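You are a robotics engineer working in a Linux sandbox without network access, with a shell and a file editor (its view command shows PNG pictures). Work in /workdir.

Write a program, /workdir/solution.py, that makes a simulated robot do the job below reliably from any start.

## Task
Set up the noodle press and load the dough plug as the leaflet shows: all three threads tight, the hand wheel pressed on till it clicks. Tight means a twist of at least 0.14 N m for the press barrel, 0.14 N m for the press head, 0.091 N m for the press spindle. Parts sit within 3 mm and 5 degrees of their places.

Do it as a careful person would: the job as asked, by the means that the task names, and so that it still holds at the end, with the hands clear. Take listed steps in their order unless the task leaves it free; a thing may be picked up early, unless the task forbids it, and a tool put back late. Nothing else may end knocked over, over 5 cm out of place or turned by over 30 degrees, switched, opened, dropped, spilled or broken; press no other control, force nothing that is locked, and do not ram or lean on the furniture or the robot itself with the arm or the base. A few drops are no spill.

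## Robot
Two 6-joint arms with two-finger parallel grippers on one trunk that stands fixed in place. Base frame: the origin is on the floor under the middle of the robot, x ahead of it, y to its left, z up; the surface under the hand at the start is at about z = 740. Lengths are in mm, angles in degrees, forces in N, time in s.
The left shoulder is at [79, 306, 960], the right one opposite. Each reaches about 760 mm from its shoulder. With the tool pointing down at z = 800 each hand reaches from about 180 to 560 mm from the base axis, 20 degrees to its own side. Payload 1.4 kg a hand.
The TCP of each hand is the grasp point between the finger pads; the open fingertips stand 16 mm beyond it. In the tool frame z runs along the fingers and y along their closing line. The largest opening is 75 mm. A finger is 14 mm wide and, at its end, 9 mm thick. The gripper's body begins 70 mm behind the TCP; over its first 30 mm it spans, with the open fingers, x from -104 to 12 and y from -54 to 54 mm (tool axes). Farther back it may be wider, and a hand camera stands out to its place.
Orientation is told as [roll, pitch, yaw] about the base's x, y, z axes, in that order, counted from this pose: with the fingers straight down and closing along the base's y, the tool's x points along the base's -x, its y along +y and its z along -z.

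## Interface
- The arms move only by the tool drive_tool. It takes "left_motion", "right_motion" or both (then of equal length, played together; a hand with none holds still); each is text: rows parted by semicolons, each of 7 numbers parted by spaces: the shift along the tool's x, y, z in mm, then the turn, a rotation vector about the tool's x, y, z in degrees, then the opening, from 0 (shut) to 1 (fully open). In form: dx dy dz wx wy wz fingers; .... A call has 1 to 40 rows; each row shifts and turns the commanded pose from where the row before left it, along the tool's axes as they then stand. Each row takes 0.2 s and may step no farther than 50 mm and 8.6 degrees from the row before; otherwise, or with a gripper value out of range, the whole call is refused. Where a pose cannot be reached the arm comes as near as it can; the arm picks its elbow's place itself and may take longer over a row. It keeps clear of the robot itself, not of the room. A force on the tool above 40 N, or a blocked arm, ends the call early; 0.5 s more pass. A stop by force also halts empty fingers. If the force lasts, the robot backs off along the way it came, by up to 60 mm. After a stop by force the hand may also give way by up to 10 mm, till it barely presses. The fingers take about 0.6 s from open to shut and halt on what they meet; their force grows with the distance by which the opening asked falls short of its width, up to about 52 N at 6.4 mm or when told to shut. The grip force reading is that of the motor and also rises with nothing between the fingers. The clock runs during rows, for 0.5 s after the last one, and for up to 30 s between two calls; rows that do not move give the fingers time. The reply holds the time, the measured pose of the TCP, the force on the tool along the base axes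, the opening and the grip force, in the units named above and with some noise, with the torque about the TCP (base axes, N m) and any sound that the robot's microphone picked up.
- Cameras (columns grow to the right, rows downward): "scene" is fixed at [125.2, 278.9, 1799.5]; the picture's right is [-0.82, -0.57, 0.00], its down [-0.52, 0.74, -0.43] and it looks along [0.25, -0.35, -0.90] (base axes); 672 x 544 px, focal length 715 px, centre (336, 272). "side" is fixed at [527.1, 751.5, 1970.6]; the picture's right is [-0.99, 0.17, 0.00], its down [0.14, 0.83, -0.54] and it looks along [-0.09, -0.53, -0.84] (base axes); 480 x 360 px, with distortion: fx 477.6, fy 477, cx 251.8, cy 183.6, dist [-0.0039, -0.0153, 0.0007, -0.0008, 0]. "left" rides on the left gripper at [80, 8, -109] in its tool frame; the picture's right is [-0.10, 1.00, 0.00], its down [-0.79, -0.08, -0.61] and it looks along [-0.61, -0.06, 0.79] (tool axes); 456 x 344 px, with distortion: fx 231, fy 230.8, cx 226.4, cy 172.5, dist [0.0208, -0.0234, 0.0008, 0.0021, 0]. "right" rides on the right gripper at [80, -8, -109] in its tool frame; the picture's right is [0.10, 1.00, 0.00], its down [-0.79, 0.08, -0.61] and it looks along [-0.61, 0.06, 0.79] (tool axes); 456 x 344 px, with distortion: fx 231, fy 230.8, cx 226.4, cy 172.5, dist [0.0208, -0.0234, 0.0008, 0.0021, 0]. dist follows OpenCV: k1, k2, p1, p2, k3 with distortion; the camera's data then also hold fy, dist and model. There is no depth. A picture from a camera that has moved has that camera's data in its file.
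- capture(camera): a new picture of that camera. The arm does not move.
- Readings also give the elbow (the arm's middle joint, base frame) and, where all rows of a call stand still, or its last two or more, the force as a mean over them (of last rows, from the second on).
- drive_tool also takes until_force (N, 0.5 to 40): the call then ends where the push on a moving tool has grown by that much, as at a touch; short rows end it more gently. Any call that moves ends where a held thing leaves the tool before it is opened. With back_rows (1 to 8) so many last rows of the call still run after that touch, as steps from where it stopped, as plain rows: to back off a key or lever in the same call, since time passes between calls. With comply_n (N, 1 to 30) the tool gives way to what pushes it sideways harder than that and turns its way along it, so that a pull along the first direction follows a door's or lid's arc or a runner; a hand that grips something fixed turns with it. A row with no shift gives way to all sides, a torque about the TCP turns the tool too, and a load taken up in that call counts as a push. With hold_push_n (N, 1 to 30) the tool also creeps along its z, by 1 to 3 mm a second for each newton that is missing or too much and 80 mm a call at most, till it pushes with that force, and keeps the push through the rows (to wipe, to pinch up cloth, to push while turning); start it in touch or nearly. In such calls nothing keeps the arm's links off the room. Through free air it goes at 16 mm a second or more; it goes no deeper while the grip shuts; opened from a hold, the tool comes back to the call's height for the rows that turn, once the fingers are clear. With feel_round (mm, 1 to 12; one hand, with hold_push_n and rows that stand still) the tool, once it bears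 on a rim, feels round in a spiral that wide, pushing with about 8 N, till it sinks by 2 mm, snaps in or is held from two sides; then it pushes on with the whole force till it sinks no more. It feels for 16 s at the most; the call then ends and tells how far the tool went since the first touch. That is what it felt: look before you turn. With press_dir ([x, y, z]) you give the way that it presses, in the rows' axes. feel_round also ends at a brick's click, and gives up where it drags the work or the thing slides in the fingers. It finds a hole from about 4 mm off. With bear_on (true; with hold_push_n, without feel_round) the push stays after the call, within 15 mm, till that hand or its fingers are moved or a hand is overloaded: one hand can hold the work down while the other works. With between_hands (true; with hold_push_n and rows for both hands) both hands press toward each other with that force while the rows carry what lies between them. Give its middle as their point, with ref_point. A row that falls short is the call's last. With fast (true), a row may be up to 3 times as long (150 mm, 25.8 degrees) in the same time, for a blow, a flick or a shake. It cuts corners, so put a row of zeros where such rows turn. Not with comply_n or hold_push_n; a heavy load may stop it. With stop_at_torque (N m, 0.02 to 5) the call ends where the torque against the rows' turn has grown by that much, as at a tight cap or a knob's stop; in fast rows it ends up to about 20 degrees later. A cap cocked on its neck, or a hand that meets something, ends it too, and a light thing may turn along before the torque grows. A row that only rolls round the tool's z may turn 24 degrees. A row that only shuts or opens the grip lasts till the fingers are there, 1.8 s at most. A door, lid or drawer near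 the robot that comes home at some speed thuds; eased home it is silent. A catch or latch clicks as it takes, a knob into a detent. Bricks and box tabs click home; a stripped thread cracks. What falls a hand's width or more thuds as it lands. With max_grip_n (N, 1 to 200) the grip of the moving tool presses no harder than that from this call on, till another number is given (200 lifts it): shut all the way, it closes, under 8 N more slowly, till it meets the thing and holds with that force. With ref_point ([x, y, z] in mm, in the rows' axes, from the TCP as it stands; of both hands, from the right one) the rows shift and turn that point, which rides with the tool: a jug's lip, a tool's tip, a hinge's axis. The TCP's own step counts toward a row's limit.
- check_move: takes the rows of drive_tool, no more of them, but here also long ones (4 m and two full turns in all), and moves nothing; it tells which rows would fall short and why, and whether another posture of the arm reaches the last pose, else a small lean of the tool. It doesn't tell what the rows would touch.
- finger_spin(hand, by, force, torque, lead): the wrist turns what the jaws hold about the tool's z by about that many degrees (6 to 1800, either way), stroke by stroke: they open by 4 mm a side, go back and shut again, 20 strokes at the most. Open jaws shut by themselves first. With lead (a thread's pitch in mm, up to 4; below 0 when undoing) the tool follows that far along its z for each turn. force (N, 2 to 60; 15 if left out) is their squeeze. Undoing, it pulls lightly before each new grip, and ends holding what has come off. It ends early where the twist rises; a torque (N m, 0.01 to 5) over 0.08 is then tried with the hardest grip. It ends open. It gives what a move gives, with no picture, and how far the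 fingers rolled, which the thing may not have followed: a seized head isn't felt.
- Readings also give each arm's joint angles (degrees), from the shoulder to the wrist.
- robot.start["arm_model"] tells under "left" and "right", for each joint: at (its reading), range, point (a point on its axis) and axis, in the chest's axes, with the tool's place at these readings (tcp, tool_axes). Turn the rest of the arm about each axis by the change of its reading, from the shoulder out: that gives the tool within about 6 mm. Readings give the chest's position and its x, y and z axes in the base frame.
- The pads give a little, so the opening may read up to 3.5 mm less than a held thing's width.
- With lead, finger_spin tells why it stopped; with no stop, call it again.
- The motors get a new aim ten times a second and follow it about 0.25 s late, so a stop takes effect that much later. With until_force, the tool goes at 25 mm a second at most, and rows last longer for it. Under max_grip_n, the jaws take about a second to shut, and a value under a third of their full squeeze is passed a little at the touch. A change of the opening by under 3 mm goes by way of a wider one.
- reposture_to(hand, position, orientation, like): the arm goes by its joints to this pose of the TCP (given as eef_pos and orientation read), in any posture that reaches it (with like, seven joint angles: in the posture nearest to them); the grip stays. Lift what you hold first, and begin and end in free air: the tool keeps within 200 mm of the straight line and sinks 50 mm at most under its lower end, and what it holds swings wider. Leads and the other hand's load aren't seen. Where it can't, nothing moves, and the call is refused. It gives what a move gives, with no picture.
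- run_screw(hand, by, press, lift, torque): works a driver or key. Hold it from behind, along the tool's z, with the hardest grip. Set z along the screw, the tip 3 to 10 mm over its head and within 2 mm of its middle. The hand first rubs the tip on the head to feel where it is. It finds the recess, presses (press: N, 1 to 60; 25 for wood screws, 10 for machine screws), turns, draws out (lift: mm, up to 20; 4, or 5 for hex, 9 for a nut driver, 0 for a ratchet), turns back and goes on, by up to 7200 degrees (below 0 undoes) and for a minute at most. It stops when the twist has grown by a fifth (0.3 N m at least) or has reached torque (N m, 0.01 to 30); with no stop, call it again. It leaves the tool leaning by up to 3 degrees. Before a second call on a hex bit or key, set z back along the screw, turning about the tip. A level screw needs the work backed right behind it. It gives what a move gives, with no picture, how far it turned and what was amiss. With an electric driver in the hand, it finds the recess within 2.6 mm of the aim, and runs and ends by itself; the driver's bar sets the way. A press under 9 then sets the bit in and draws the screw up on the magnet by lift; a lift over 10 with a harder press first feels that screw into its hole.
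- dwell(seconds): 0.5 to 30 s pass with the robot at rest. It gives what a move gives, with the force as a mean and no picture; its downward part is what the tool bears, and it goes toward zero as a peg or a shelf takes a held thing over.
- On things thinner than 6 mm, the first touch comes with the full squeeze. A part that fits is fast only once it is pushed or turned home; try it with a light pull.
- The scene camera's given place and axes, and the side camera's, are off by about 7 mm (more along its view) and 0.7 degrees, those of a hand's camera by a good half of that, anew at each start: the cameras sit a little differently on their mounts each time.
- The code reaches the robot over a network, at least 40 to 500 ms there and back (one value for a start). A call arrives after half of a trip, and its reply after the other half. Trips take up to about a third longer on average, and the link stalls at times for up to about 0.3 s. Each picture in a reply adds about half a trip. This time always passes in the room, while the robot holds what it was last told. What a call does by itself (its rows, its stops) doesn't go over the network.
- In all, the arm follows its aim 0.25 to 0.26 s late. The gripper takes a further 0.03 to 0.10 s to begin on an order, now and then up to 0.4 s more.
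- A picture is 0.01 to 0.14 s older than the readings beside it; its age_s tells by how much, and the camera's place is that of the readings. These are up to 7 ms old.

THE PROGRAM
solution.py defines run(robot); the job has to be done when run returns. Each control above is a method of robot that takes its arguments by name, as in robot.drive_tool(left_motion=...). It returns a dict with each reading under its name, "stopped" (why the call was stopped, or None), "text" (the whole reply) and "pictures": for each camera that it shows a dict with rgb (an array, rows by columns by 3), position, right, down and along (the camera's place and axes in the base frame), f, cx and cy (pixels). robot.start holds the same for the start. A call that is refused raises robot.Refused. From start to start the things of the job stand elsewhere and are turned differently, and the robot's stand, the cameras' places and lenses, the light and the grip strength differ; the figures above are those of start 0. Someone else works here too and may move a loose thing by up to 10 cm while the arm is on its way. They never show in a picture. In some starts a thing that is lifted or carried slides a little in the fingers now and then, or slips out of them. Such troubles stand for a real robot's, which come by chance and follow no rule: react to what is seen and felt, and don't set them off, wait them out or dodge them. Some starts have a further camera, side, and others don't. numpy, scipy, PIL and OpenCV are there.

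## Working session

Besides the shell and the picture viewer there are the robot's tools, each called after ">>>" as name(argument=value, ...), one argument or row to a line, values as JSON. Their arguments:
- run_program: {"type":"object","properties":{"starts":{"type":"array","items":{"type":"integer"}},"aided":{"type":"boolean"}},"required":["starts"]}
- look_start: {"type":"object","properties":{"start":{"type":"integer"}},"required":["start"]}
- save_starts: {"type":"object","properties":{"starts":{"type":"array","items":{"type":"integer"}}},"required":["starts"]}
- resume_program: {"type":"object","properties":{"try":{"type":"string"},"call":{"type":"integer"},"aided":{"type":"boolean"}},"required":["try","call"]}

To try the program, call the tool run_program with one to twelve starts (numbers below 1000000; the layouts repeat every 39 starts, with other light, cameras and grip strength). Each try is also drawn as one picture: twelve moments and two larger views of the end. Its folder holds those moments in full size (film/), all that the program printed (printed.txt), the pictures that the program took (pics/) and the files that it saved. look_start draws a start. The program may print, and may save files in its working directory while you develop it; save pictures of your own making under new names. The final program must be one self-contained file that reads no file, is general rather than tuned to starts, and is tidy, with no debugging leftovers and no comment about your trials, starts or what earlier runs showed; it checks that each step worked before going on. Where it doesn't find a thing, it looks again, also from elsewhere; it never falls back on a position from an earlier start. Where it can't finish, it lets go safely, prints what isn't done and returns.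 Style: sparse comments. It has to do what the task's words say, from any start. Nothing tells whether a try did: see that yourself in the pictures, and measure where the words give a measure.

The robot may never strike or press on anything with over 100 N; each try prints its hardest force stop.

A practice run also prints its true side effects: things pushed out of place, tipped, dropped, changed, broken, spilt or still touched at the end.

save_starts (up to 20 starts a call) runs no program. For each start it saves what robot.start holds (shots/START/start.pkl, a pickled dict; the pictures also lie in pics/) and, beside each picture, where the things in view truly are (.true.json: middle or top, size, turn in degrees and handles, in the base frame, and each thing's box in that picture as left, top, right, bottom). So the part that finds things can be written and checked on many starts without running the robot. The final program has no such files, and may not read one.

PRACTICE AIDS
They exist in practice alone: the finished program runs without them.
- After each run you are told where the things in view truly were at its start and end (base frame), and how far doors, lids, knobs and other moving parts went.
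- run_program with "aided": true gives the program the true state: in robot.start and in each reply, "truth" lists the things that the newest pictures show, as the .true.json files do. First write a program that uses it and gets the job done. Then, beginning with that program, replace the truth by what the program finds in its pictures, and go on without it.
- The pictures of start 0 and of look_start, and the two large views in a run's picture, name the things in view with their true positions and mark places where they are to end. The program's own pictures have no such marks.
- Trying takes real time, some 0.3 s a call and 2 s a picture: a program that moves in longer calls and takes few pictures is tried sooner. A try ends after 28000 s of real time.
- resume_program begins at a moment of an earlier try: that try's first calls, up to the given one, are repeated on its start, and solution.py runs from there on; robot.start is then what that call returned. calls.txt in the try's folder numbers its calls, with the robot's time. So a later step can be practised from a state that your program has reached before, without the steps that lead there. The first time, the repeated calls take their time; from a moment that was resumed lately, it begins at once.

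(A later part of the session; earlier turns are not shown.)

```bash
cd /workdir; cat src/a_geometry.py src/b_shapes.py src/c_vision.py
```

```text
"""Sets up the noodle press and loads the dough plug, guided by the two hand cameras.

Poses are 4x4 matrices in the base frame. Lengths are in mm, angles in degrees.
"""
import functools
import itertools
import math
from dataclasses import dataclass

import cv2
import numpy as np
from scipy.ndimage import gaussian_filter, maximum_filter
from scipy.signal import fftconvolve
from scipy.sparse.csgraph import dijkstra

TABLE = 740.0


class Trouble(Exception):
    """A step did not work out."""


# Geometry

def shift(x=0.0, y=0.0, z=0.0):
    return np.array([[1.0, 0, 0, x], [0, 1, 0, y], [0, 0, 1, z], [0, 0, 0, 1]])


def cos_sin(angle):
    return math.cos(math.radians(angle)), math.sin(math.radians(angle))


def rx(angle):
    c, s = cos_sin(angle)
    return np.array([[1.0, 0, 0, 0], [0, c, -s, 0], [0, s, c, 0], [0, 0, 0, 1]])


def ry(angle):
    c, s = cos_sin(angle)
    return np.array([[c, 0, s, 0], [0, 1.0, 0, 0], [-s, 0, c, 0], [0, 0, 0, 1]])


def rz(angle):
    c, s = cos_sin(angle)
    return np.array([[c, -s, 0, 0], [s, c, 0, 0], [0, 0, 1.0, 0], [0, 0, 0, 1]])


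def pose(axes, origin):
    result = shift(*origin)
    result[:3, :3] = axes
    return result


def inv(a):
    return pose(a[:3, :3].T, -a[:3, :3].T @ a[:3, 3])


def apply(a, points):
    return np.asarray(points) @ a[:3, :3].T + a[:3, 3]


def twist(step):
    """The pose given by a shift and a rotation vector."""
    return pose(cv2.Rodrigues(np.radians(np.asarray(step[3:], float)))[0], step[:3])


def untwist(a):
    return np.concatenate([a[:3, 3], np.degrees(cv2.Rodrigues(a[:3, :3])[0].ravel())])


def blend(a, b, share):
    return a @ twist(share * untwist(inv(a) @ b))


def norm(v):
    return np.linalg.norm(v, axis=-1)


def unit(v):
    return v / (norm(v)[..., None] + 1e-12)


def angle_of(x, y):
    return math.degrees(math.atan2(y, x))


def heading(a):
    return angle_of(a[0, 0], a[1, 0])


def lean(a):
    return angle_of(a[2, 2], norm(a[:2, 2]))


def upright(a):
    return shift(*a[:3, 3]) @ rz(heading(a))


def apart(a, b):
    return norm(a[:2, 3] - b[:2, 3])


def circle(radius, count, phase=0.0):
    angles = np.radians(phase + np.arange(count) * 360 / count)
    return np.c_[radius * np.cos(angles), radius * np.sin(angles)]


def hand(yaw, tilt=0.0, roll=0.0):
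    """Fingers down, then tilted so that they point a little toward yaw."""
    return rz(yaw) @ ry(-tilt) @ rx(roll) @ ry(180)


# Shapes

SOFT = "soft"


class Shape:
    """Turned bodies (x, y, profile) and flat slabs (outline, bottom, top).

    A profile runs up the outside and down the inside as (r, z); a SOFT corner shows no edge.
    """

    def __init__(self, bodies, slabs=(), posts=(), period=0):
        self.period = period
        self.slabs = [(np.array(outline, float), low, high) for outline, low, high in slabs]
        self.cones = np.array([[x, y, *a[:2], *b[:2]]
                               for x, y, profile in bodies for a, b in zip(profile, profile[1:])], float)
        rows = []
        for x, y, profile in bodies:
            for r, z in (corner for corner in profile if len(corner) == 2 and corner[0] > 0):
                rows += [[x + r * c, y + r * s, z, -s, c, 0, 0, 0, 0]
                         for c, s in circle(1, int(np.clip(r * 2.5, 16, 130)), 1)]
        for outline, low, high in self.slabs:
            for a, b in zip(outline, np.roll(outline, -1, 0)):
                count, (c, s) = int(norm(b - a) / 3) + 1, unit(b - a)
                for x, y in a + (b - a) * (np.arange(count)[:, None] + 0.5) / count:
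                    rows += [[x, y, high, c, s, 0, -s, c, 0], [x, y, low, c, s, 0, s, -c, 0]]
        self.points, self.tangents, self.facing = np.hsplit(np.array(rows), 3)
        rising = self.cones[self.cones[:, 5] > self.cones[:, 3]]
        self.flanks = np.array([[*cone, (i + 0.5) / count, side] for cone in rising
                                for count in [int((cone[5] - cone[3]) / 2)]
                                for i in range(count) for side in (1, -1)])
        self.posts = np.array([[x, y, max(r0, r1), z0, z1] for x, y, r0, z0, r1, z1 in rising] + list(posts))
        self.height = self.posts[:, 4].max()
        self.radius = (norm(self.posts[:, :2]) + self.posts[:, 2]).max()
        self.hull = np.array([[x + u, y + v, z] for x, y, r, *levels in self.posts
                              for u, v in circle(r, int(r / 4) + 3) for z in levels])

    def resting(self, tilt):
        """The pose in which the shape lies on the ground at this tilt, with its middle over the origin."""
        tilted = ry(tilt) @ shift(z=-self.height / 2)
        return shift(z=-apply(tilted, self.hull)[:, 2].min()) @ tilted

    def edges(self, eye):
        """Points and tangents of the corners and of the outline as seen from the eye."""
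        x, y, r0, z0, r1, z1, share, side = self.flanks.T
        r, z = r0 + (r1 - r0) * share, z0 + (z1 - z0) * share
        graze = (r + (r1 - r0) / (z1 - z0) * (eye[2] - z)) / np.hypot(eye[0] - x, eye[1] - y)
        a = np.arctan2(eye[1] - y, eye[0] - x) + side * np.arccos(np.clip(graze, -1, 1))
        points = np.c_[x + r * np.cos(a), y + r * np.sin(a), z]
        tangents = unit(np.c_[(r1 - r0) * np.cos(a), (r1 - r0) * np.sin(a), z1 - z0])
        shown = np.r_[((eye - self.points) * self.facing).sum(1) >= 0, abs(graze) < 0.9]
        return np.vstack([self.points, points])[shown], np.vstack([self.tangents, tangents])[shown]

    def hides(self, points, eye, near=0.6):
        """Which of the points the shape hides from the eye."""
        rays = unit(eye - points)
        x, y, r0, z0, r1, z1 = self.cones.T
        px, py, pz = points[:, :1] - x, points[:, 1:2] - y, points[:, 2:]
        dx, dy, dz = np.hsplit(rays, 3)
        flat = z0 == z1
        slope = (r1 - r0) / np.where(flat, 1, z1 - z0)
        r = r0 + slope * (pz - z0)
        a, b = dx * dx + dy * dy - (slope * dz) ** 2, px * dx + py * dy - r * slope * dz
        with np.errstate(all="ignore"):
            root = np.sqrt(b * b - a * (px * px + py * py - r * r))
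            t = (z0 - pz) / dz
            r = np.hypot(px + t * dx, py + t * dy)
            hit = flat & (t > near) & ((r - r0) * (r - r1) <= 0)
            for t in ((root - b) / a, (-root - b) / a):
                hit |= ~flat & (t > near) & ((pz + t * dz - z0) * (pz + t * dz - z1) <= 0)
            hit = hit.any(1)
            for outline, _, high in self.slabs:
                t = (high - points[:, 2]) / rays[:, 2]
                p = (points + t[:, None] * rays)[:, None, :2] - outline
                e = np.roll(outline, -1, 0) - outline
                crossed = (p[..., 1] * (p[..., 1] - e[:, 1]) < 0) & (p[..., 0] < e[:, 0] * p[..., 1] / e[:, 1])
                hit |= (t > near) & (crossed.sum(1) % 2 == 1)
        return hit


def turned(*profile):
    return Shape([(0, 0, profile)])


def box(x0, x1, half):
    return np.array([[x0, -half], [x1, -half], [x1, half], [x0, half]], float)


SOCKETS = circle(66, 3)
RACK_HOLES = np.array([[-75, 0], [-25, 0], [25, 0], [75, 0]])
SHAPES = {
    "foot": Shape(
        [(0, 0, [(85, 0, SOFT), (85, 12), (83, 14, SOFT), (36, 14, SOFT), (36, 18), (32.5, 18),
                 (32.5, 14, SOFT), (0, 14)])]
        + [(x, y, [(11.7, 14), (11.7, 32), (7.8, 32, SOFT), (6.3, 30.6), (6.3, 14, SOFT)]) for x, y in SOCKETS],
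        period=120),
    "dish": turned((31, 0), (45.5, 27.7), (28, 5.4), (0, 5.4)),
    "leg": turned((0, 0), (6, 0), (6, 76), (4.4, 76, SOFT), (4.4, 83, SOFT), (2, 89), (0, 89)),
    "cradle": Shape(
        [(0, 0, [(30, 0), (30, 8), (24.8, 8, SOFT), (24.8, 17), (21.5, 17), (21.5, 7.5, SOFT), (16.8, 7.5),
                 (16.8, 0, SOFT)])]
        + [(x, y, [(12, 0), (12, 8), (4.9, 8), (4.9, 0, SOFT)]) for x, y in SOCKETS],
        [(box(28, 58, 8) @ rz(angle)[:2, :2], 0, 8) for angle in (0, 120, 240)],
        [(x, y, 11, 0, 8) for x, y in circle(42, 3)], period=120),
    "die": turned((0, 0), (20, 0, SOFT), (21, 1), (21, 17), (20, 18, SOFT), (0, 18)),
    "barrel": turned((29, 0), (29, 15), (24.5, 15), (24.5, 77), (21.6, 77), (21.6, 5, SOFT)),
    "plug": turned((0, 0), (17, 0, SOFT), (19, 4), (19, 36), (15, 40), (0, 40)),
    "piston": turned((0, 0), (21, 0), (21, 11), (9, 11), (9, 28.5), (0, 30)),
    "head": turned((29, 0), (29, 24.2), (11, 24.2), (11, 34), (6.4, 34), (5.1, 32.5), (5.1, 20, SOFT)),
    "spindle": turned((0, 0), (4.6, 0), (4.6, 29, SOFT), (13, 29), (13, 43), (4.45, 43), (4.45, 51, SOFT),
                      (3.2, 55), (0, 55)),
    "wheel": Shape(
        [(0, 0, [(10, 0, SOFT), (10, 14, SOFT)])],
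        [(circle(1, 48) * (26.3 - 2 * np.cos(np.arange(48) * np.pi / 4))[:, None], 14.15, 22.55)],
        [(0, 0, 28, 14, 27)], period=60),
    "rack": Shape(
        [(x, y, [(6.5, 20, SOFT), (7, 26)]) for x, y in RACK_HOLES], [(box(-100.5, 100.5, 30.3), 0, 26)],
        [(x, 0, 32, 0, 26) for x in range(-72, 73, 24)] + [(x, y, 9, 0, 26) for x, y in box(-93, 93, 23)],
        period=180),
    "saucer": turned((30, 0, SOFT), (50, 14), (32, 4, SOFT), (0, 4)),
}


# Vision

FINGER_CORNERS = np.array([
    [[-43.8, 2.1, -30.1], [-8.75, 0.2, 10.45], [4.55, 0.8, 16.35], [7.4, 2.6, 12.8], [8.15, 7.05, -15.05],
     [7.6, 22.95, -51.55], [3.95, 25.65, -69.25]],
    [[-53.8, 1.85, -42.25], [-6.9, -0.85, 11.9], [4.7, 0.05, 16.0], [7.8, 1.35, 12.2], [8.05, 5.95, -14.6],
     [8.25, 23.2, -56.2], [6.65, 24.55, -64.75]]])
PALM_CORNERS = np.array([[9, -57, -67], [9, 57, -67]])


class Fingers:
    """The outline of the fingers in their hand's picture, in the tool frame."""

    def __init__(self, side, width):
        self.corners = (FINGER_CORNERS + [0, width / 2, 0]) * [[[1, side, 1]], [[1, -side, 1]]]
        self.rows = np.array([[*point, *unit(b - a)] for finger in self.corners
                              for a, b, count in zip(finger, finger[1:], (22, 7, 2, 10, 30, 12))
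                              for point in a + (b - a) * np.linspace(0.1, 0.9, count)[:, None]])

    def edges(self, _eye):
        return self.rows[:, :3], self.rows[:, 3:]

    def hides(self, points, _eye):
        return np.zeros(len(points), bool)


@dataclass
class Fit:
    """A shape's pose in the camera frame, how sure it is, and how much of the outline was met."""
    pose: np.ndarray
    information: np.ndarray
    quality: float = 0.0
    count: int = 0

    def merit(self):
        return self.quality * min(1, self.count / 30)


def camera_pose(picture):
    u, _, vt = np.linalg.svd(np.c_[picture["right"], picture["down"], picture["along"]])
    return pose(u @ vt, picture["position"])


def certainty(*spreads):
    return np.diag(1 / np.array(spreads, float) ** 2)


def hinged(information, joint):
    """Information about a pose, from that about a frame in which it stands at joint."""
    axes = joint[:3, :3]
    carried = np.block([[axes, np.radians(np.cross(joint[:3, 3], axes.T).T)], [0 * axes, axes]])
    return carried.T @ information @ carried


def edge_map(image):
    """The edges of an image as complex numbers of twice their angle, at most 1 strong."""
    slope = (cv2.Sobel(image, -1, 1, 0) + 1j * cv2.Sobel(image, -1, 0, 1)) / 8
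    edge = (slope * slope).sum(2)
    return edge / (abs(edge) + 3 * np.sqrt(abs(edge)) + 6)


class View:
    """One picture of a hand camera."""

    def __init__(self, arm, picture):
        self.arm, self.rgb = arm, picture["rgb"]
        self.joints = inverse(arm.side, camera_pose(picture) @ inv(arm.given_mount))
        self.fingers = Fingers(arm.side, arm.width())
        self.focal = np.array([picture["f"], picture.get("fy", picture["f"])])
        self.centre = np.array([picture["cx"], picture["cy"]])
        self.distortion = np.array(picture.get("dist", np.zeros(5)), float)
        self.size = np.array(self.rgb.shape[1::-1])
        self.image = cv2.GaussianBlur(np.sqrt(self.rgb.astype(np.float32) + 8) * 20, (0, 0), 0.6)
        self.mask_fingers()

    @property
    def pose(self):
        return self.arm.tool(self.joints) @ self.arm.mount

    def mask_fingers(self):
        mask = np.zeros(self.rgb.shape[:2], np.uint8)
        for corners in (*self.fingers.corners, PALM_CORNERS):
            top = self.project(apply(inv(self.arm.mount), corners))
            outline = np.vstack([top, [[top[-1, 0], len(mask)], [top[0, 0], len(mask)]]])
            cv2.fillPoly(mask, [np.round(outline).astype(np.int32)], 1)
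        self.mask = cv2.dilate(mask, np.ones((5, 5), np.uint8))

    def project(self, points):
        p = points[..., :2] / np.maximum(points[..., 2:], 1)
        r = np.minimum((p * p).sum(-1, keepdims=True), 2.5)
        k1, k2, p1, p2, k3 = self.distortion[:5]
        p = p * (1 + r * (k1 + r * (k2 + r * k3))) + 2 * p[..., :1] * p[..., 1:] * [p1, p2] + (r + 2 * p * p) * [p2, p1]
        return p * self.focal + self.centre

    def outline(self, shape, at, others=()):
        """The visible edge points of a shape at a pose in the camera frame, their pixels and normals."""
        eye = inv(at)[:3, 3]
        points, tangents = shape.edges(eye)
        seen = apply(at, points)
        pixels = self.project(seen)
        shown = ((pixels > 3) & (pixels < self.size - 4)).all(1) & (seen[:, 2] > 20)
        if shape is not self.fingers:
            u, v = np.round(pixels[shown]).astype(int).T
            shown[shown] = (self.mask[v, u] == 0) | (apply(self.arm.mount, seen[shown])[:, 0] > 11)
        shown[shown] = ~shape.hides(points[shown], eye)
        for other, place in others:
            back = inv(place)
            shown[shown] = ~other.hides(apply(back, seen[shown]), back[:3, 3], 1.5)
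        along = self.project(seen[shown] + 0.1 * tangents[shown] @ at[:3, :3].T) - pixels[shown]
        return points[shown], pixels[shown], unit(along)[:, ::-1] * [1, -1]

    def crossings(self, pixels, normals, reach):
        """Offsets and strengths of the picture's edges along the normals."""
        steps = np.arange(-reach - 1, reach + 1.1, 0.5)
        line, along = pixels[:, None] + steps[:, None] * normals[:, None], normals[:, None, ::-1] * [1, -1]
        colours = sum(cv2.remap(self.image, np.float32(line + k * along), None, cv2.INTER_CUBIC,
                                borderMode=cv2.BORDER_REPLICATE) for k in (-1.2, 0, 1.2)) / 3
        change = norm(colours[:, 2:] - colours[:, :-2])
        before, here, after = change[:, :-2], change[:, 1:-1], change[:, 2:]
        peak = (here > before) & (here >= after)
        offsets = steps[2:-2] + 0.25 * peak * (before - after) / np.where(peak, before - 2 * here + after, -1)
        return offsets, peak * here ** 2 / (here ** 2 + 25) * np.sqrt(here / (here + 20))

    def fit(self, shape, expected, prior, others=(), start=None, widths=(3, 2, 1.3, 0.9, 0.7)):
        """Moves a shape's outline onto the edges of the picture."""
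        at = expected if start is None else start
        for width in widths:
            points, pixels, normals = self.outline(shape, at, others)
            if len(points) < 8:
                return Fit(expected, np.zeros((6, 6)))
            offsets, strengths = self.crossings(pixels, normals, int(2.5 * width + 1.5))
            seen = apply(at, points)
            slopes = np.stack([((self.project(seen + 0.1 * axis) - pixels) * normals).sum(1) * 10
                               for axis in at[:3, :3].T], 1)
            jacobian = np.c_[slopes, np.radians(np.cross(points, slopes))]
            pull, step = prior @ untwist(inv(expected) @ at), np.zeros(6)
            for _ in range(5):
                likely = strengths * np.exp(-0.5 * ((offsets - (jacobian @ step)[:, None]) / width) ** 2)
                total = likely.sum(1) + 1e-12
                met = total / (total + 0.08)
                weighted = jacobian.T * met / max(width, 1) ** 2
                information = weighted @ jacobian
                step = np.linalg.solve(information + prior, weighted @ ((likely * offsets).sum(1) / total) - pull)
            at = at @ twist(step)
        return Fit(at, information, met.mean(), len(points))

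    def scan(self, shape, tilt, spots):
        """Tries a shape at rest on each spot, turned every way. Gives the likeliest poses."""
        back, rest, found = inv(self.pose), shape.resting(tilt), []
        edges = gaussian_filter(edge_map(self.image) * (1 - self.mask), 1.0)
        busy = maximum_filter(abs(edges), 15) > 0.2

        def sample(image, seen):
            u, v = np.moveaxis(np.clip(self.project(seen) + 0.5, 0, self.size - 1).astype(int), -1, 0)
            return image[v, u]

        middles = apply(back, spots + apply(rest, [0, 0, shape.height / 2]))
        spots = spots[sample(busy, middles) & (abs(self.project(middles) - self.size / 2) < self.size / 2).all(1)]
        tiles = np.unique(spots // [48, 48, 1], axis=0, return_inverse=True)[1].ravel()
        for tile in (spots[tiles == index] for index in set(tiles)):
            for yaw in np.arange(0, 360 if tilt % 180 else shape.period or 1, 10):
                at = back @ shift(*tile.mean(0)) @ rz(yaw) @ rest
                points, _, normals = self.outline(shape, at)
                if len(points) > 20:
                    some = np.linspace(0, len(points) - 1, 60).astype(int)
                    seen = apply(at, points[some]) + ((tile - tile.mean(0)) @ back[:3, :3].T)[:, None]
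                    scores = (sample(edges, seen) @ (normals[some] @ [1, -1j]) ** 2).real
                    found.append((scores.max(), shift(*tile[scores.argmax()]) @ rz(yaw) @ rest))
        best = []
        for _, place in sorted(found, key=lambda option: -option[0])[:60]:
            if all(norm(untwist(inv(other) @ place)) > 25 for other in best):
                best.append(place)
        return best[:6]


class Chart:
    """A top view of part of the table, merged from pictures at any height above it."""
    CELL = 2.5

    def __init__(self, views, low, high):
        self.views, self.layers = views, {}
        self.grid = np.stack(np.meshgrid(*[np.arange(a, b, self.CELL) for a, b in zip(low, high)]), -1)

    def layer(self, height):
        """Edges, colours and how well each cell was seen."""
        if height not in self.layers:
            edges, colours, total = 0, 0, 1e-6
            for view in self.views:
                back = inv(view.pose)
                seen = self.grid @ back[:3, :2].T + apply(back, [0, 0, TABLE + height])
                pixels = np.float32(view.project(seen))
                image = cv2.remap(view.image, pixels, None, cv2.INTER_LINEAR, borderMode=cv2.BORDER_REPLICATE)
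                shown = cv2.erode(cv2.remap(1 - view.mask, pixels, None, cv2.INTER_NEAREST), np.ones((3, 3)))
                weight = np.float32(shown * (seen[..., 2] > 20) * (300 / norm(seen)) ** 4)
                edges = edges + weight * edge_map(image)
                colours = colours + weight[..., None] * 2 * np.log(image / view.arm.table_colour)
                total = total + weight
            self.layers[height] = edges / total, colours / total[..., None], total
        return self.layers[height]

    def gather(self, values, points, weights):
        """For each cell, the weighted sum of the values at these offsets from it."""
        cells = np.round(np.asarray(points) / self.CELL).astype(int)
        half = abs(cells).max()
        kernel = np.zeros((2 * half + 1, 2 * half + 1), np.result_type(weights, np.float32))
        np.add.at(kernel, (half - cells[:, 1], half - cells[:, 0]), weights)
        return fftconvolve(values, kernel, "same").real

    def peaks(self, score, count, spacing):
        found, score = [], score.copy()
        for _ in range(count):
            cell = np.unravel_index(score.argmax(), score.shape)
            found.append(cell)
            score[norm(self.grid - self.grid[cell]) < spacing] = -np.inf
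        return found
```

```bash
cd /workdir; cat src/d_arm.py src/e_scene.py
```

```text
# Arms

JOINT_LOW = np.array([-146, -86, 32, -86, 4, -116])
JOINT_HIGH = np.array([171, 116, 158, 86, 176, 116])
BIAS_LIMIT = np.array([2.0, 2.5, 2.5, 5, 5, 5])
DITHER = np.array([0.35, 0.7, -0.9, 0.8, 0.7, 0.8])
ERROR_SPREAD = np.array([1, 1, 1, 2, 2, 4, 0.6, 0.6, 0.6, 6, 6, 4, 0.7, 0.7, 0.4, 0.6, 0.6, 0.6, 0.12, 0.12, 0.12])
SAGGING = np.array([[0, 1, 0, 0, 0, 0], [0, 1, 1, 0, 0, 0], [0, 0, 0, 1, 0, 0]])  # the joints that bear each link
STIFFNESS = np.array([80, 80, 80, 10, 10, 10])  # N m per radian
FULL_OPENING = 75.0


def forward(side, q):
    return (shift(60, 300 * side, 960) @ rz(-side * q[0]) @ shift(20) @ ry(q[1]) @ shift(z=264) @ ry(q[2])
            @ shift(-60, 0, 245) @ ry(q[3]) @ shift(z=74.25) @ rx(side * (90 - q[4])) @ rz(-side * q[5])
            @ shift(44, 0, 166.05))


def inverse(side, tools):
    """The joint angles for one tool pose or many; NaN where a pose is out of reach."""
    x, y, z = np.moveaxis(tools[..., :3, :] @ [-44, 0, -166.05, 1] - [60, 300 * side, 960], -1, 0)
    swing = np.arctan2(y, x)
    ahead, across = ((tools[..., 0, axis] + 1j * tools[..., 1, axis]) * np.exp(-1j * swing) for axis in (2, 0))
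    pitch, bend = np.arctan2(ahead.real, tools[..., 2, 2]) % (2 * np.pi), -np.arcsin(np.clip(ahead.imag, -1, 1))
    pitched = (tools[..., 2, 0] + 1j * across.real) * np.exp(-1j * pitch)
    roll = np.arctan2(np.cos(bend) * across.imag + np.sin(bend) * pitched.real, pitched.imag)
    wrist = z + 1j * (np.hypot(x, y) - 20) - 74.25 * np.exp(1j * pitch)
    upper, fore = 264, math.hypot(245, 60)
    cosine = (abs(wrist) ** 2 - upper ** 2 - fore ** 2) / (2 * upper * fore)
    elbow = np.arccos(np.where(abs(cosine) > 1, np.nan, cosine))
    q1, q2 = np.angle(wrist) - np.angle(upper + fore * np.exp(1j * elbow)), elbow + math.atan2(60, 245)
    return np.degrees(np.stack([-side * swing, q1, q2, pitch - q1 - q2, np.pi / 2 - side * bend, -side * roll], -1))


def is_within_limits(q, reserve=0):
    return ((q > JOINT_LOW + reserve) & (q < JOINT_HIGH - reserve)).all(-1)


@functools.cache
def hand_spheres(opening):
    """The gripper and its camera as spheres (x, y, z, radius) in the tool frame."""
    corners = np.array([[8, -66], [8, 16], [-7, 16], [-98, -55], [-40, -40]], float)
    outline = np.vstack([np.linspace(a, b, count, endpoint=False)
                         for a, b, count in zip(corners, np.roll(corners, -1, 0), (8, 2, 16, 2, 2))])
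    spheres = [(x, side * (opening / 2 + y), z, 0) for x, z in outline for y in (0, 13 - z / 4.2) for side in (1, -1)]
    spheres += [(x, y, -84, 14) for x in np.linspace(-88, -2, 6) for y in np.linspace(-40, 40, 5)]
    spheres += [(-44, 0, -130, 38), (-44, 0, -175, 45), (80, 0, -109, 22), (45, 0, -112, 14)]
    return np.array(spheres, float)


def forearm_spheres(side, q):
    """The wrist's motor and the forearm as spheres in the tool frame."""
    wrist = shift(-44, 0, -166.05) @ rz(side * q[5]) @ rx(side * (q[4] - 90))
    forearm = wrist @ shift(z=-74.25) @ ry(-q[3])
    centres = [apply(wrist, [[-62, 0, 0], [-50, 0, -50]]), apply(forearm, [[0, 0, -z] for z in (0, 60, 120, 180)])]
    return np.c_[np.vstack(centres), np.full(6, 42)]


class Link:
    """The robot and its latest readings."""

    def __init__(self, robot):
        self.robot, self.latest, self.heard = robot, robot.start, ""

    def call(self, name, **arguments):
        try:
            reply = getattr(self.robot, name)(**arguments)
        except self.robot.Refused as refusal:
            raise Trouble(f"the robot refused a move: {refusal}") from refusal
        if "left_eef_pos" in reply:
            self.latest = reply
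        self.heard += reply.get("heard") or ""
        return reply


class Arm:
    """One arm with a model of how far its tool truly lies from where the motors read it."""

    def __init__(self, link, name):
        self.link, self.name, self.side = link, name, 1 if name == "left" else -1
        self.base, self.frame = shift(60, 300 * self.side), np.eye(4)
        self.command, self.bias, self.opening = self.reading(), np.zeros(6), self.width()
        picture = link.latest["pictures"].get(name) or link.call("capture", camera=name)["pictures"][name]
        self.given_mount = self.finger_mount = inv(self.reading()) @ camera_pose(picture)
        self.table_colour, self.load, self.hold, self.first_hold = np.ones(3), None, None, None
        self.set_errors(np.zeros(len(ERROR_SPREAD)))
        self.aim = self.joints()

    def read(self, key):
        return np.array(self.link.latest[f"{self.name}_{key}"], float)

    def width(self):
        return float(self.read("grip_width"))

    def reading(self):
        roll, pitch, yaw = self.read("orientation")
        return shift(*self.read("eef_pos")) @ rz(yaw) @ ry(pitch) @ rx(roll) @ ry(180)

    def joints(self):
        return inverse(self.side, self.reading())

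    def set_errors(self, errors):
        """Joint offsets, sag, the offset of the arm's base and that of the camera."""
        self.errors = errors
        middle = shift(350, 50 * self.side, 800)
        self.stand = self.frame @ middle @ twist(errors[9:15]) @ inv(middle)
        self.mount = self.finger_mount @ twist(errors[15:])

    def offsets(self, q):
        loads = np.sin(np.radians(np.cumsum(q[..., 1:4], -1) - [0, 14, 0])) - [0.6, 1, 0]
        return self.errors[:6] + (self.errors[6:9] + [0.3, 0.3, 0.4]) * loads @ SAGGING

    def tool(self, q=None):
        """The true pose of the tool at these joint readings, or now."""
        q = self.joints() if q is None else q
        return self.stand @ forward(self.side, q + self.offsets(q))

    def solve_all(self, tools):
        """The joint readings at which the tool truly has these poses."""
        true = inverse(self.side, inv(self.stand) @ tools)
        return true - self.offsets(true - self.offsets(true))

    def solve(self, tool, reserve=0):
        q = self.solve_all(tool)
        return q if is_within_limits(q, reserve) else None

    def bearing(self, place):
        return angle_of(*(place - self.base)[:2, 3])

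    def look(self):
        view = View(self, self.link.call("capture", camera=self.name)["pictures"][self.name])
        if self.load:
            self.load.place = self.tool(view.joints) @ self.hold
        return view

    def fit_mount(self, views):
        """Finds how the camera sits on the hand from the fingers' outline."""
        at, prior, widths = inv(self.given_mount), certainty(3.5, 2.5, 4.5, 0.35, 0.35, 0.35), (7, 5, 4, 3, 2, 1.3, 1)
        for view in views:
            fit = view.fit(view.fingers, at, prior, widths=(*widths, 0.8))
            at, prior, widths = fit.pose, prior + fit.information, (1.3, 1)
        self.finger_mount = inv(at)
        self.set_errors(self.errors)
        for view in views:
            view.mask_fingers()

    def calibrate(self, sightings, place):
        """Fits the errors to sightings (view, fit) of the foot. Gives its place and the misfits."""
        def misfits(x):
            self.set_errors(x[:-3])
            there = place @ shift(*x[-3:-1]) @ rz(x[-1])
            gaps = [inv(view.pose @ fit.pose) @ there for view, fit in sightings]
            return np.array([untwist(gap @ rz(-120 * round(heading(gap) / 120))) for gap in gaps])

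        noise = np.diag([0.3, 0.3, 0.3, 0.02, 0.02, 0.02])
        weights = np.array([fit.information @ np.linalg.inv(np.eye(6) + noise @ fit.information)
                            for _, fit in sightings])
        x, prior = np.r_[self.errors, 0, 0, 0], certainty(*ERROR_SPREAD, 50, 50, 50)
        for tolerance in (1000, 200, 50, 12, 12, 12):
            errors = misfits(x)
            slopes = np.stack([(misfits(x + 0.01 * step) - errors) * 100 for step in np.eye(len(x))], 2)
            scores = np.einsum("ni,nij,nj->n", errors, weights, errors)
            weighted = np.einsum("nik,nij,n->nkj", slopes, weights, 1 / (1 + scores / tolerance))
            x = x - np.linalg.solve(prior + (weighted @ slopes).sum(0),
                                    prior @ x + np.einsum("nkj,nj->k", weighted, errors))
        self.set_errors(x[:-3])
        return place @ shift(*x[-3:-1]) @ rz(x[-1]), scores

    def play(self, rows, opening=None, **options):
        """Sends the arm through rows of joint readings. Gives the reason if it was stopped."""
        self.opening = min(self.opening if opening is None else opening, FULL_OPENING)
        for first in range(0, len(rows), 40):
            steps = []
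            for q in rows[first:first + 40]:
                steps.append(np.round(untwist(inv(self.command) @ forward(self.side, q + self.bias)), 3))
                self.command, self.aim = self.command @ twist(steps[-1]), q
            text = ";".join(" ".join(f"{v:.3f}" for v in (*step, self.opening / FULL_OPENING)) for step in steps)
            reply = self.link.call("drive_tool", **{f"{self.name}_motion": text}, **options)
            if reply["stopped"]:
                self.command, self.aim, self.bias = self.reading(), self.joints(), np.zeros(6)
                return reply["stopped"]
        return None

    def paced(self, path, pace):
        """Rows along a path of joint readings, about pace mm apart, easing in and out."""
        tools = [forward(self.side, q) for q in path]
        steps = np.array([untwist(inv(a) @ b) for a, b in zip(tools, tools[1:])])
        way = np.r_[0, np.cumsum(np.maximum(norm(steps[:, :3]) / pace, norm(steps[:, 3:]) / 7.5) + 1e-9)]
        rows = np.arange(int(way[-1]) + 3)
        marks = np.cumsum(np.minimum(1, np.minimum(rows + 0.8, rows[::-1] + 0.3) / 2))
        return list(np.stack([np.interp(marks / marks[-1] * way[-1], way, joint) for joint in np.array(path).T], 1))

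    def reach(self, tool):
        q = self.solve(tool, -2)
        if q is None:
            raise Trouble("a move is out of reach")
        return q

    def follow(self, rows, opening=None):
        stopped = self.play(rows, opening)
        if stopped:
            raise Trouble(f"the {self.name} arm {stopped}")

    def glide(self, goal, pace=15, rest=1):
        """Moves the tool along a straight line."""
        start = self.tool(self.aim)
        rows = self.paced([self.reach(blend(start, goal, share)) for share in np.linspace(0, 1, 9)], pace)
        self.follow(rows + rows[-1:] * rest)

    def rise(self, height, pace=15):
        self.glide(shift(z=height) @ self.tool(self.aim), pace, 2)

    def back_off(self, distance):
        self.glide(self.tool(self.aim) @ shift(z=-distance), 12, 2)

    def push(self, force):
        """How much farther the soft joints have to be sent for the tool to press down with this force."""
        height = self.tool(self.aim)[2, 3]
        levers = np.array([height - self.tool(self.aim + 0.01 * step)[2, 3] for step in np.eye(6)]) * 100
        return force * levers * np.degrees(1) ** 2 / 1000 / STIFFNESS

    def feel_round(self, tool, radius, force):
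        """Circles with the tool while it sinks to a pose and presses down."""
        drop, push, rows = (tool - self.tool(self.aim))[2, 3], self.push(force), []
        for i, share in enumerate(np.linspace(0, 1, int(9 + 3 * radius))[1:]):
            x, y = np.interp(share, [0, 0.25, 0.7, 0.9], [0.3, radius, radius, 0]) * np.array(cos_sin(65 * i))
            rows.append(self.reach(shift(x, y, -drop * max(1 - 1.3 * share, 0)) @ tool) + push)
        self.follow(rows)
        self.aim = self.aim - push

    def lower(self, depth):
        """Goes straight down till something is touched."""
        rows = [self.solve(shift(z=-drop) @ self.tool(self.aim)) for drop in np.arange(0, depth, 4)]
        self.play(list(itertools.takewhile(lambda q: q is not None, rows)), until_force=8)

    def settle(self, tolerance):
        """Shakes the joints free of their friction."""
        self.follow([self.aim + share * DITHER for share in (1, -1, 0.8, -0.65, 0.5, -0.35, 0.2, -0.1, 0, 0)])
        self.trim(tolerance)

    def trim(self, tolerance):
        """Corrects the command, within bounds, till the tool rests where it was sent."""
        for gain in (0.8, 0.6, 0.6, 0.5):
            if norm((self.tool() - self.tool(self.aim))[:3, 3] * [1, 1, 0.4]) < tolerance:
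                break
            change = np.clip(self.bias + gain * (self.aim - self.joints()), -BIAS_LIMIT, BIAS_LIMIT) - self.bias
            self.bias = self.bias + change
            self.follow([self.aim - share * change for share in (0.75, 0.5, 0.25, 0, 0)])

    def open(self, opening):
        self.load = None
        self.play([self.aim], opening)

    def shut(self, force):
        self.play([self.aim], 0, max_grip_n=force)
        self.play([self.aim] * 2)


# The scene

TRAVEL_MARGINS = (22, 15, 9, 5)
LEAFLET_HALF_WIDTH, LEAFLET_HEIGHT, LEAFLET_LEAN = 210.0, 265.0, 36.0
ROBOT_POSTS = np.array([[60, 300, 62, 800, 1000], [60, -300, 62, 800, 1000], [0, 0, 80, 800, 1600]], float)
PARKED_POSTS = np.array([[280, 415, 105, 980, 1400], [140, 345, 60, 1000, 1400]], float)


class Thing:
    def __init__(self, kind, place, carrier=None):
        self.kind, self.shape, self.place, self.carrier = kind, SHAPES[kind], place, carrier
        self.origin, self.failed_grasps, self.screwed_in = place, [], 0.0

    @property
    def fallen(self):
        return lean(self.place) > 12

    def root(self):
        return self.carrier.root() if self.carrier else self

    def squared(self):
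        """Its place without the slight lean, or the turn about its own axis, that a picture may suggest."""
        if not self.fallen:
            return upright(self.place)
        if self.shape.period:
            return self.place
        return shift(*self.place[:3, 3]) @ rz(angle_of(*self.place[:2, 2])) @ ry(lean(self.place))

    def posts(self):
        """Upright cylinders (x, y, radius, bottom, top) that contain it."""
        x, y, r, low, high = self.shape.posts.T
        if not self.fallen:
            bottoms = apply(self.place, np.c_[x, y, low])
            return np.c_[bottoms[:, :2], r, bottoms[:, 2], bottoms[:, 2] + high - low]
        return np.vstack([np.c_[centres[:, :2], r, centres[:, 2] - r, centres[:, 2] + r]
                          for z in np.linspace(low, high, 5) for centres in [apply(self.place, np.c_[x, y, z])]])


class Scene:
    """What is known to stand on the table. Till that is charted, all of its first 110 mm count as taken."""

    def __init__(self):
        self.things, self.leaflet, self.charted = [], shift(480, 0, TABLE), False
        self.low_walls, self.high_walls = np.array([-np.inf, -545.0]), np.array([700.0, 545.0])

    def make_room(self, place):
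        """There may be a wall a hand's width beyond any part."""
        self.low_walls = np.minimum(self.low_walls, place[:2, 3] - 92)
        self.high_walls = np.maximum(self.high_walls, place[:2, 3] + 92)

    def add(self, kind, place, carrier=None):
        self.things.append(Thing(kind, place, carrier))
        if kind != "saucer":
            self.make_room(place)
        return self.things[-1]

    def all(self, kind):
        return [thing for thing in self.things if thing.kind == kind]

    def move(self, thing, place):
        """Notes a thing's new place, and that of what it carries."""
        for rider in self.things:
            if rider.carrier is thing:
                self.move(rider, upright(place) @ inv(upright(thing.place)) @ rider.place)
        thing.place = place
        self.make_room(place)

    def posts(self, skip=None):
        return np.vstack([np.zeros((0, 5))] + [thing.posts() for thing in self.things if thing is not skip])

    def is_taken(self, place, radius, own=None):
        posts = self.posts(own)
        return (norm(posts[:, :2] - place[:2, 3]) < posts[:, 2] + radius).any()

    def ledges(self, near, radius):
        """Closely spaced points around a place on which a fallen thing may lie."""
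        steps = np.arange(-radius, radius, 3.0)
        points = np.stack(np.meshgrid(steps, steps), -1).reshape(-1, 2)
        points = points[norm(points) < radius] + near[:2, 3]
        heights = np.full(len(points), TABLE)
        for x, y, r, low, high in self.posts():
            if low < TABLE + 40:
                heights = np.maximum(heights, np.round(high) * (norm(points - [x, y]) < r - 2))
        points = np.c_[points, heights]
        u, v, _ = apply(inv(self.leaflet), points).T
        return points[(heights < TABLE + 29) & ((u < 0) | (abs(v) > LEAFLET_HALF_WIDTH))]

    def gauge(self, arm, opening, skip=None, loaded=False, floor=TABLE - 5):
        """A function of the joints that tells how far the arm stays from everything."""
        rigid = hand_spheres(opening)
        if loaded:
            rigid = np.vstack([rigid, np.pad(apply(arm.hold, arm.load.shape.hull), ((0, 0), (0, 1)))])
        px, py, radii, low, high = np.vstack([ROBOT_POSTS, PARKED_POSTS * [1, -arm.side, 1, 1, 1], self.posts(skip)]).T
        floor, half_width = (floor, LEAFLET_HALF_WIDTH) if self.charted else (TABLE + 95, np.inf)
        to_leaflet, (c, s) = inv(self.leaflet), cos_sin(LEAFLET_LEAN)

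        def gap(q):
            spheres = np.vstack([rigid, forearm_spheres(arm.side, q)])
            centres = apply(arm.tool(q), spheres[:, :3])
            x, y, z = np.hsplit(centres, 3)
            radial, axial = np.hypot(x - px, y - py) - radii, np.maximum(low - z, z - high)
            to_posts = np.where((radial > 0) & (axial > 0), np.hypot(radial, axial), np.maximum(radial, axial))
            to_posts[len(rigid):, :len(ROBOT_POSTS)] = np.inf
            u, v, w = apply(to_leaflet, centres).T
            to_board = np.max([w * s - u * c, abs(v) - half_width, w - LEAFLET_HEIGHT], 0)
            to_platform = np.max([centres[:, 0] - 162, centres[:, 2] - 857, abs(centres[:, 1]) - 450], 0)
            to_walls = np.minimum(centres[:, :2] - self.low_walls, self.high_walls - centres[:, :2]).min(1)
            nearest = np.min([to_posts.min(1), to_board, to_platform, to_walls, centres[:, 2] - floor], 0)
            return (nearest - spheres[:, 3]).min()

        return gap

    def travel(self, arm, goal, opening=None):
        """Takes the arm round all obstacles. A load goes straight up first, and more slowly."""
        gap = self.gauge(arm, max(arm.opening, opening or 0), arm.load, bool(arm.load), TABLE + 15)
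        if arm.load:
            here, least = arm.tool(arm.aim), min(gap(arm.aim) - 1.5, 10)
            needed, height = ((arm.tool(goal) - here) @ arm.hold)[2, 3], 0
            while height < needed - 10:
                q = arm.solve(shift(z=height + 10) @ here, 2)
                if q is None or gap(q) < least:
                    break
                height += 10
            if height:
                arm.rise(height, 11)
        stops = route(arm, arm.aim, goal, gap)
        arm.bias = np.zeros(6)
        arm.follow([row for a, b in zip(stops, stops[1:])
                    for row in arm.paced(np.linspace(a, b, 9), 25 if arm.load else 40)] + [goal] * 3, opening)

    def park(self, arm):
        goal = arm.reach(arm.base @ rz(28 * arm.side) @ shift(215, 0, 1000) @ hand(0))
        if norm(goal - arm.aim) > 12:
            self.travel(arm, goal)


def route(arm, start, goal, gap):
    """Joint readings from start to goal, between which the arm can move straight in its joints."""
    ends = [(arm.tool(q)[:3, 3], gap(q) - 1.5) for q in (start, goal)]
    detours = [q + [0, -back, fold, back - fold + pitch, 0, 0] for q in (start, (start + goal) / 2, goal)
               for back in (0, 7, 15, 25, 40, 55) for fold in (-40, -22, -10, 0, 12, 28) for pitch in (0, -25)]
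    detours += [arm.solve_all(shift(z=up) @ arm.tool(q) @ shift(z=-back)) for q in (start, goal)
                for up, back in itertools.product((0, 30, 70, 120, 180), (0, 40))]
    random = np.random.default_rng(0)
    for margin in TRAVEL_MARGINS:
        def is_clear(q):
            here = arm.tool(q)[:3, 3]
            return gap(q) > min(margin, *(room + margin * norm(here - end) / 150 for end, room in ends))

        nodes = [start, goal] + [q for q in detours if is_within_limits(q) and is_clear(q)]
        path = shortest_path(np.array(nodes), is_clear)
        if path is not None:
            return path
        detours += [q + random.normal(0, 20, 6) for q in (start, goal) for _ in range(40)]
    raise Trouble("there is no free way")


def shortest_path(nodes, is_clear):
    """From the first node to the second. An edge is checked only once a path would use it."""
    lengths = norm((nodes[:, None] - nodes) * [7, 7, 6, 4, 3, 2])
    costs, checked = lengths + 60, set()
    for _ in range(1500):
        before = dijkstra(costs, indices=1, return_predecessors=True)[1]
        if before[0] < 0:
            break
        path = [0]
        while path[-1] != 1:
            path.append(before[path[-1]])
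        for a, b in (edge for edge in zip(path, path[1:]) if edge not in checked):
            shares = sorted(np.linspace(0, 1, int(lengths[a, b] / 14) + 3)[1:-1], key=lambda share: abs(share - 0.5))
            if not all(is_clear(nodes[a] + share * (nodes[b] - nodes[a])) for share in shares):
                costs[a, b] = costs[b, a] = 0
                break
            checked.add((a, b))
        else:
            return nodes[path]
    return None
```

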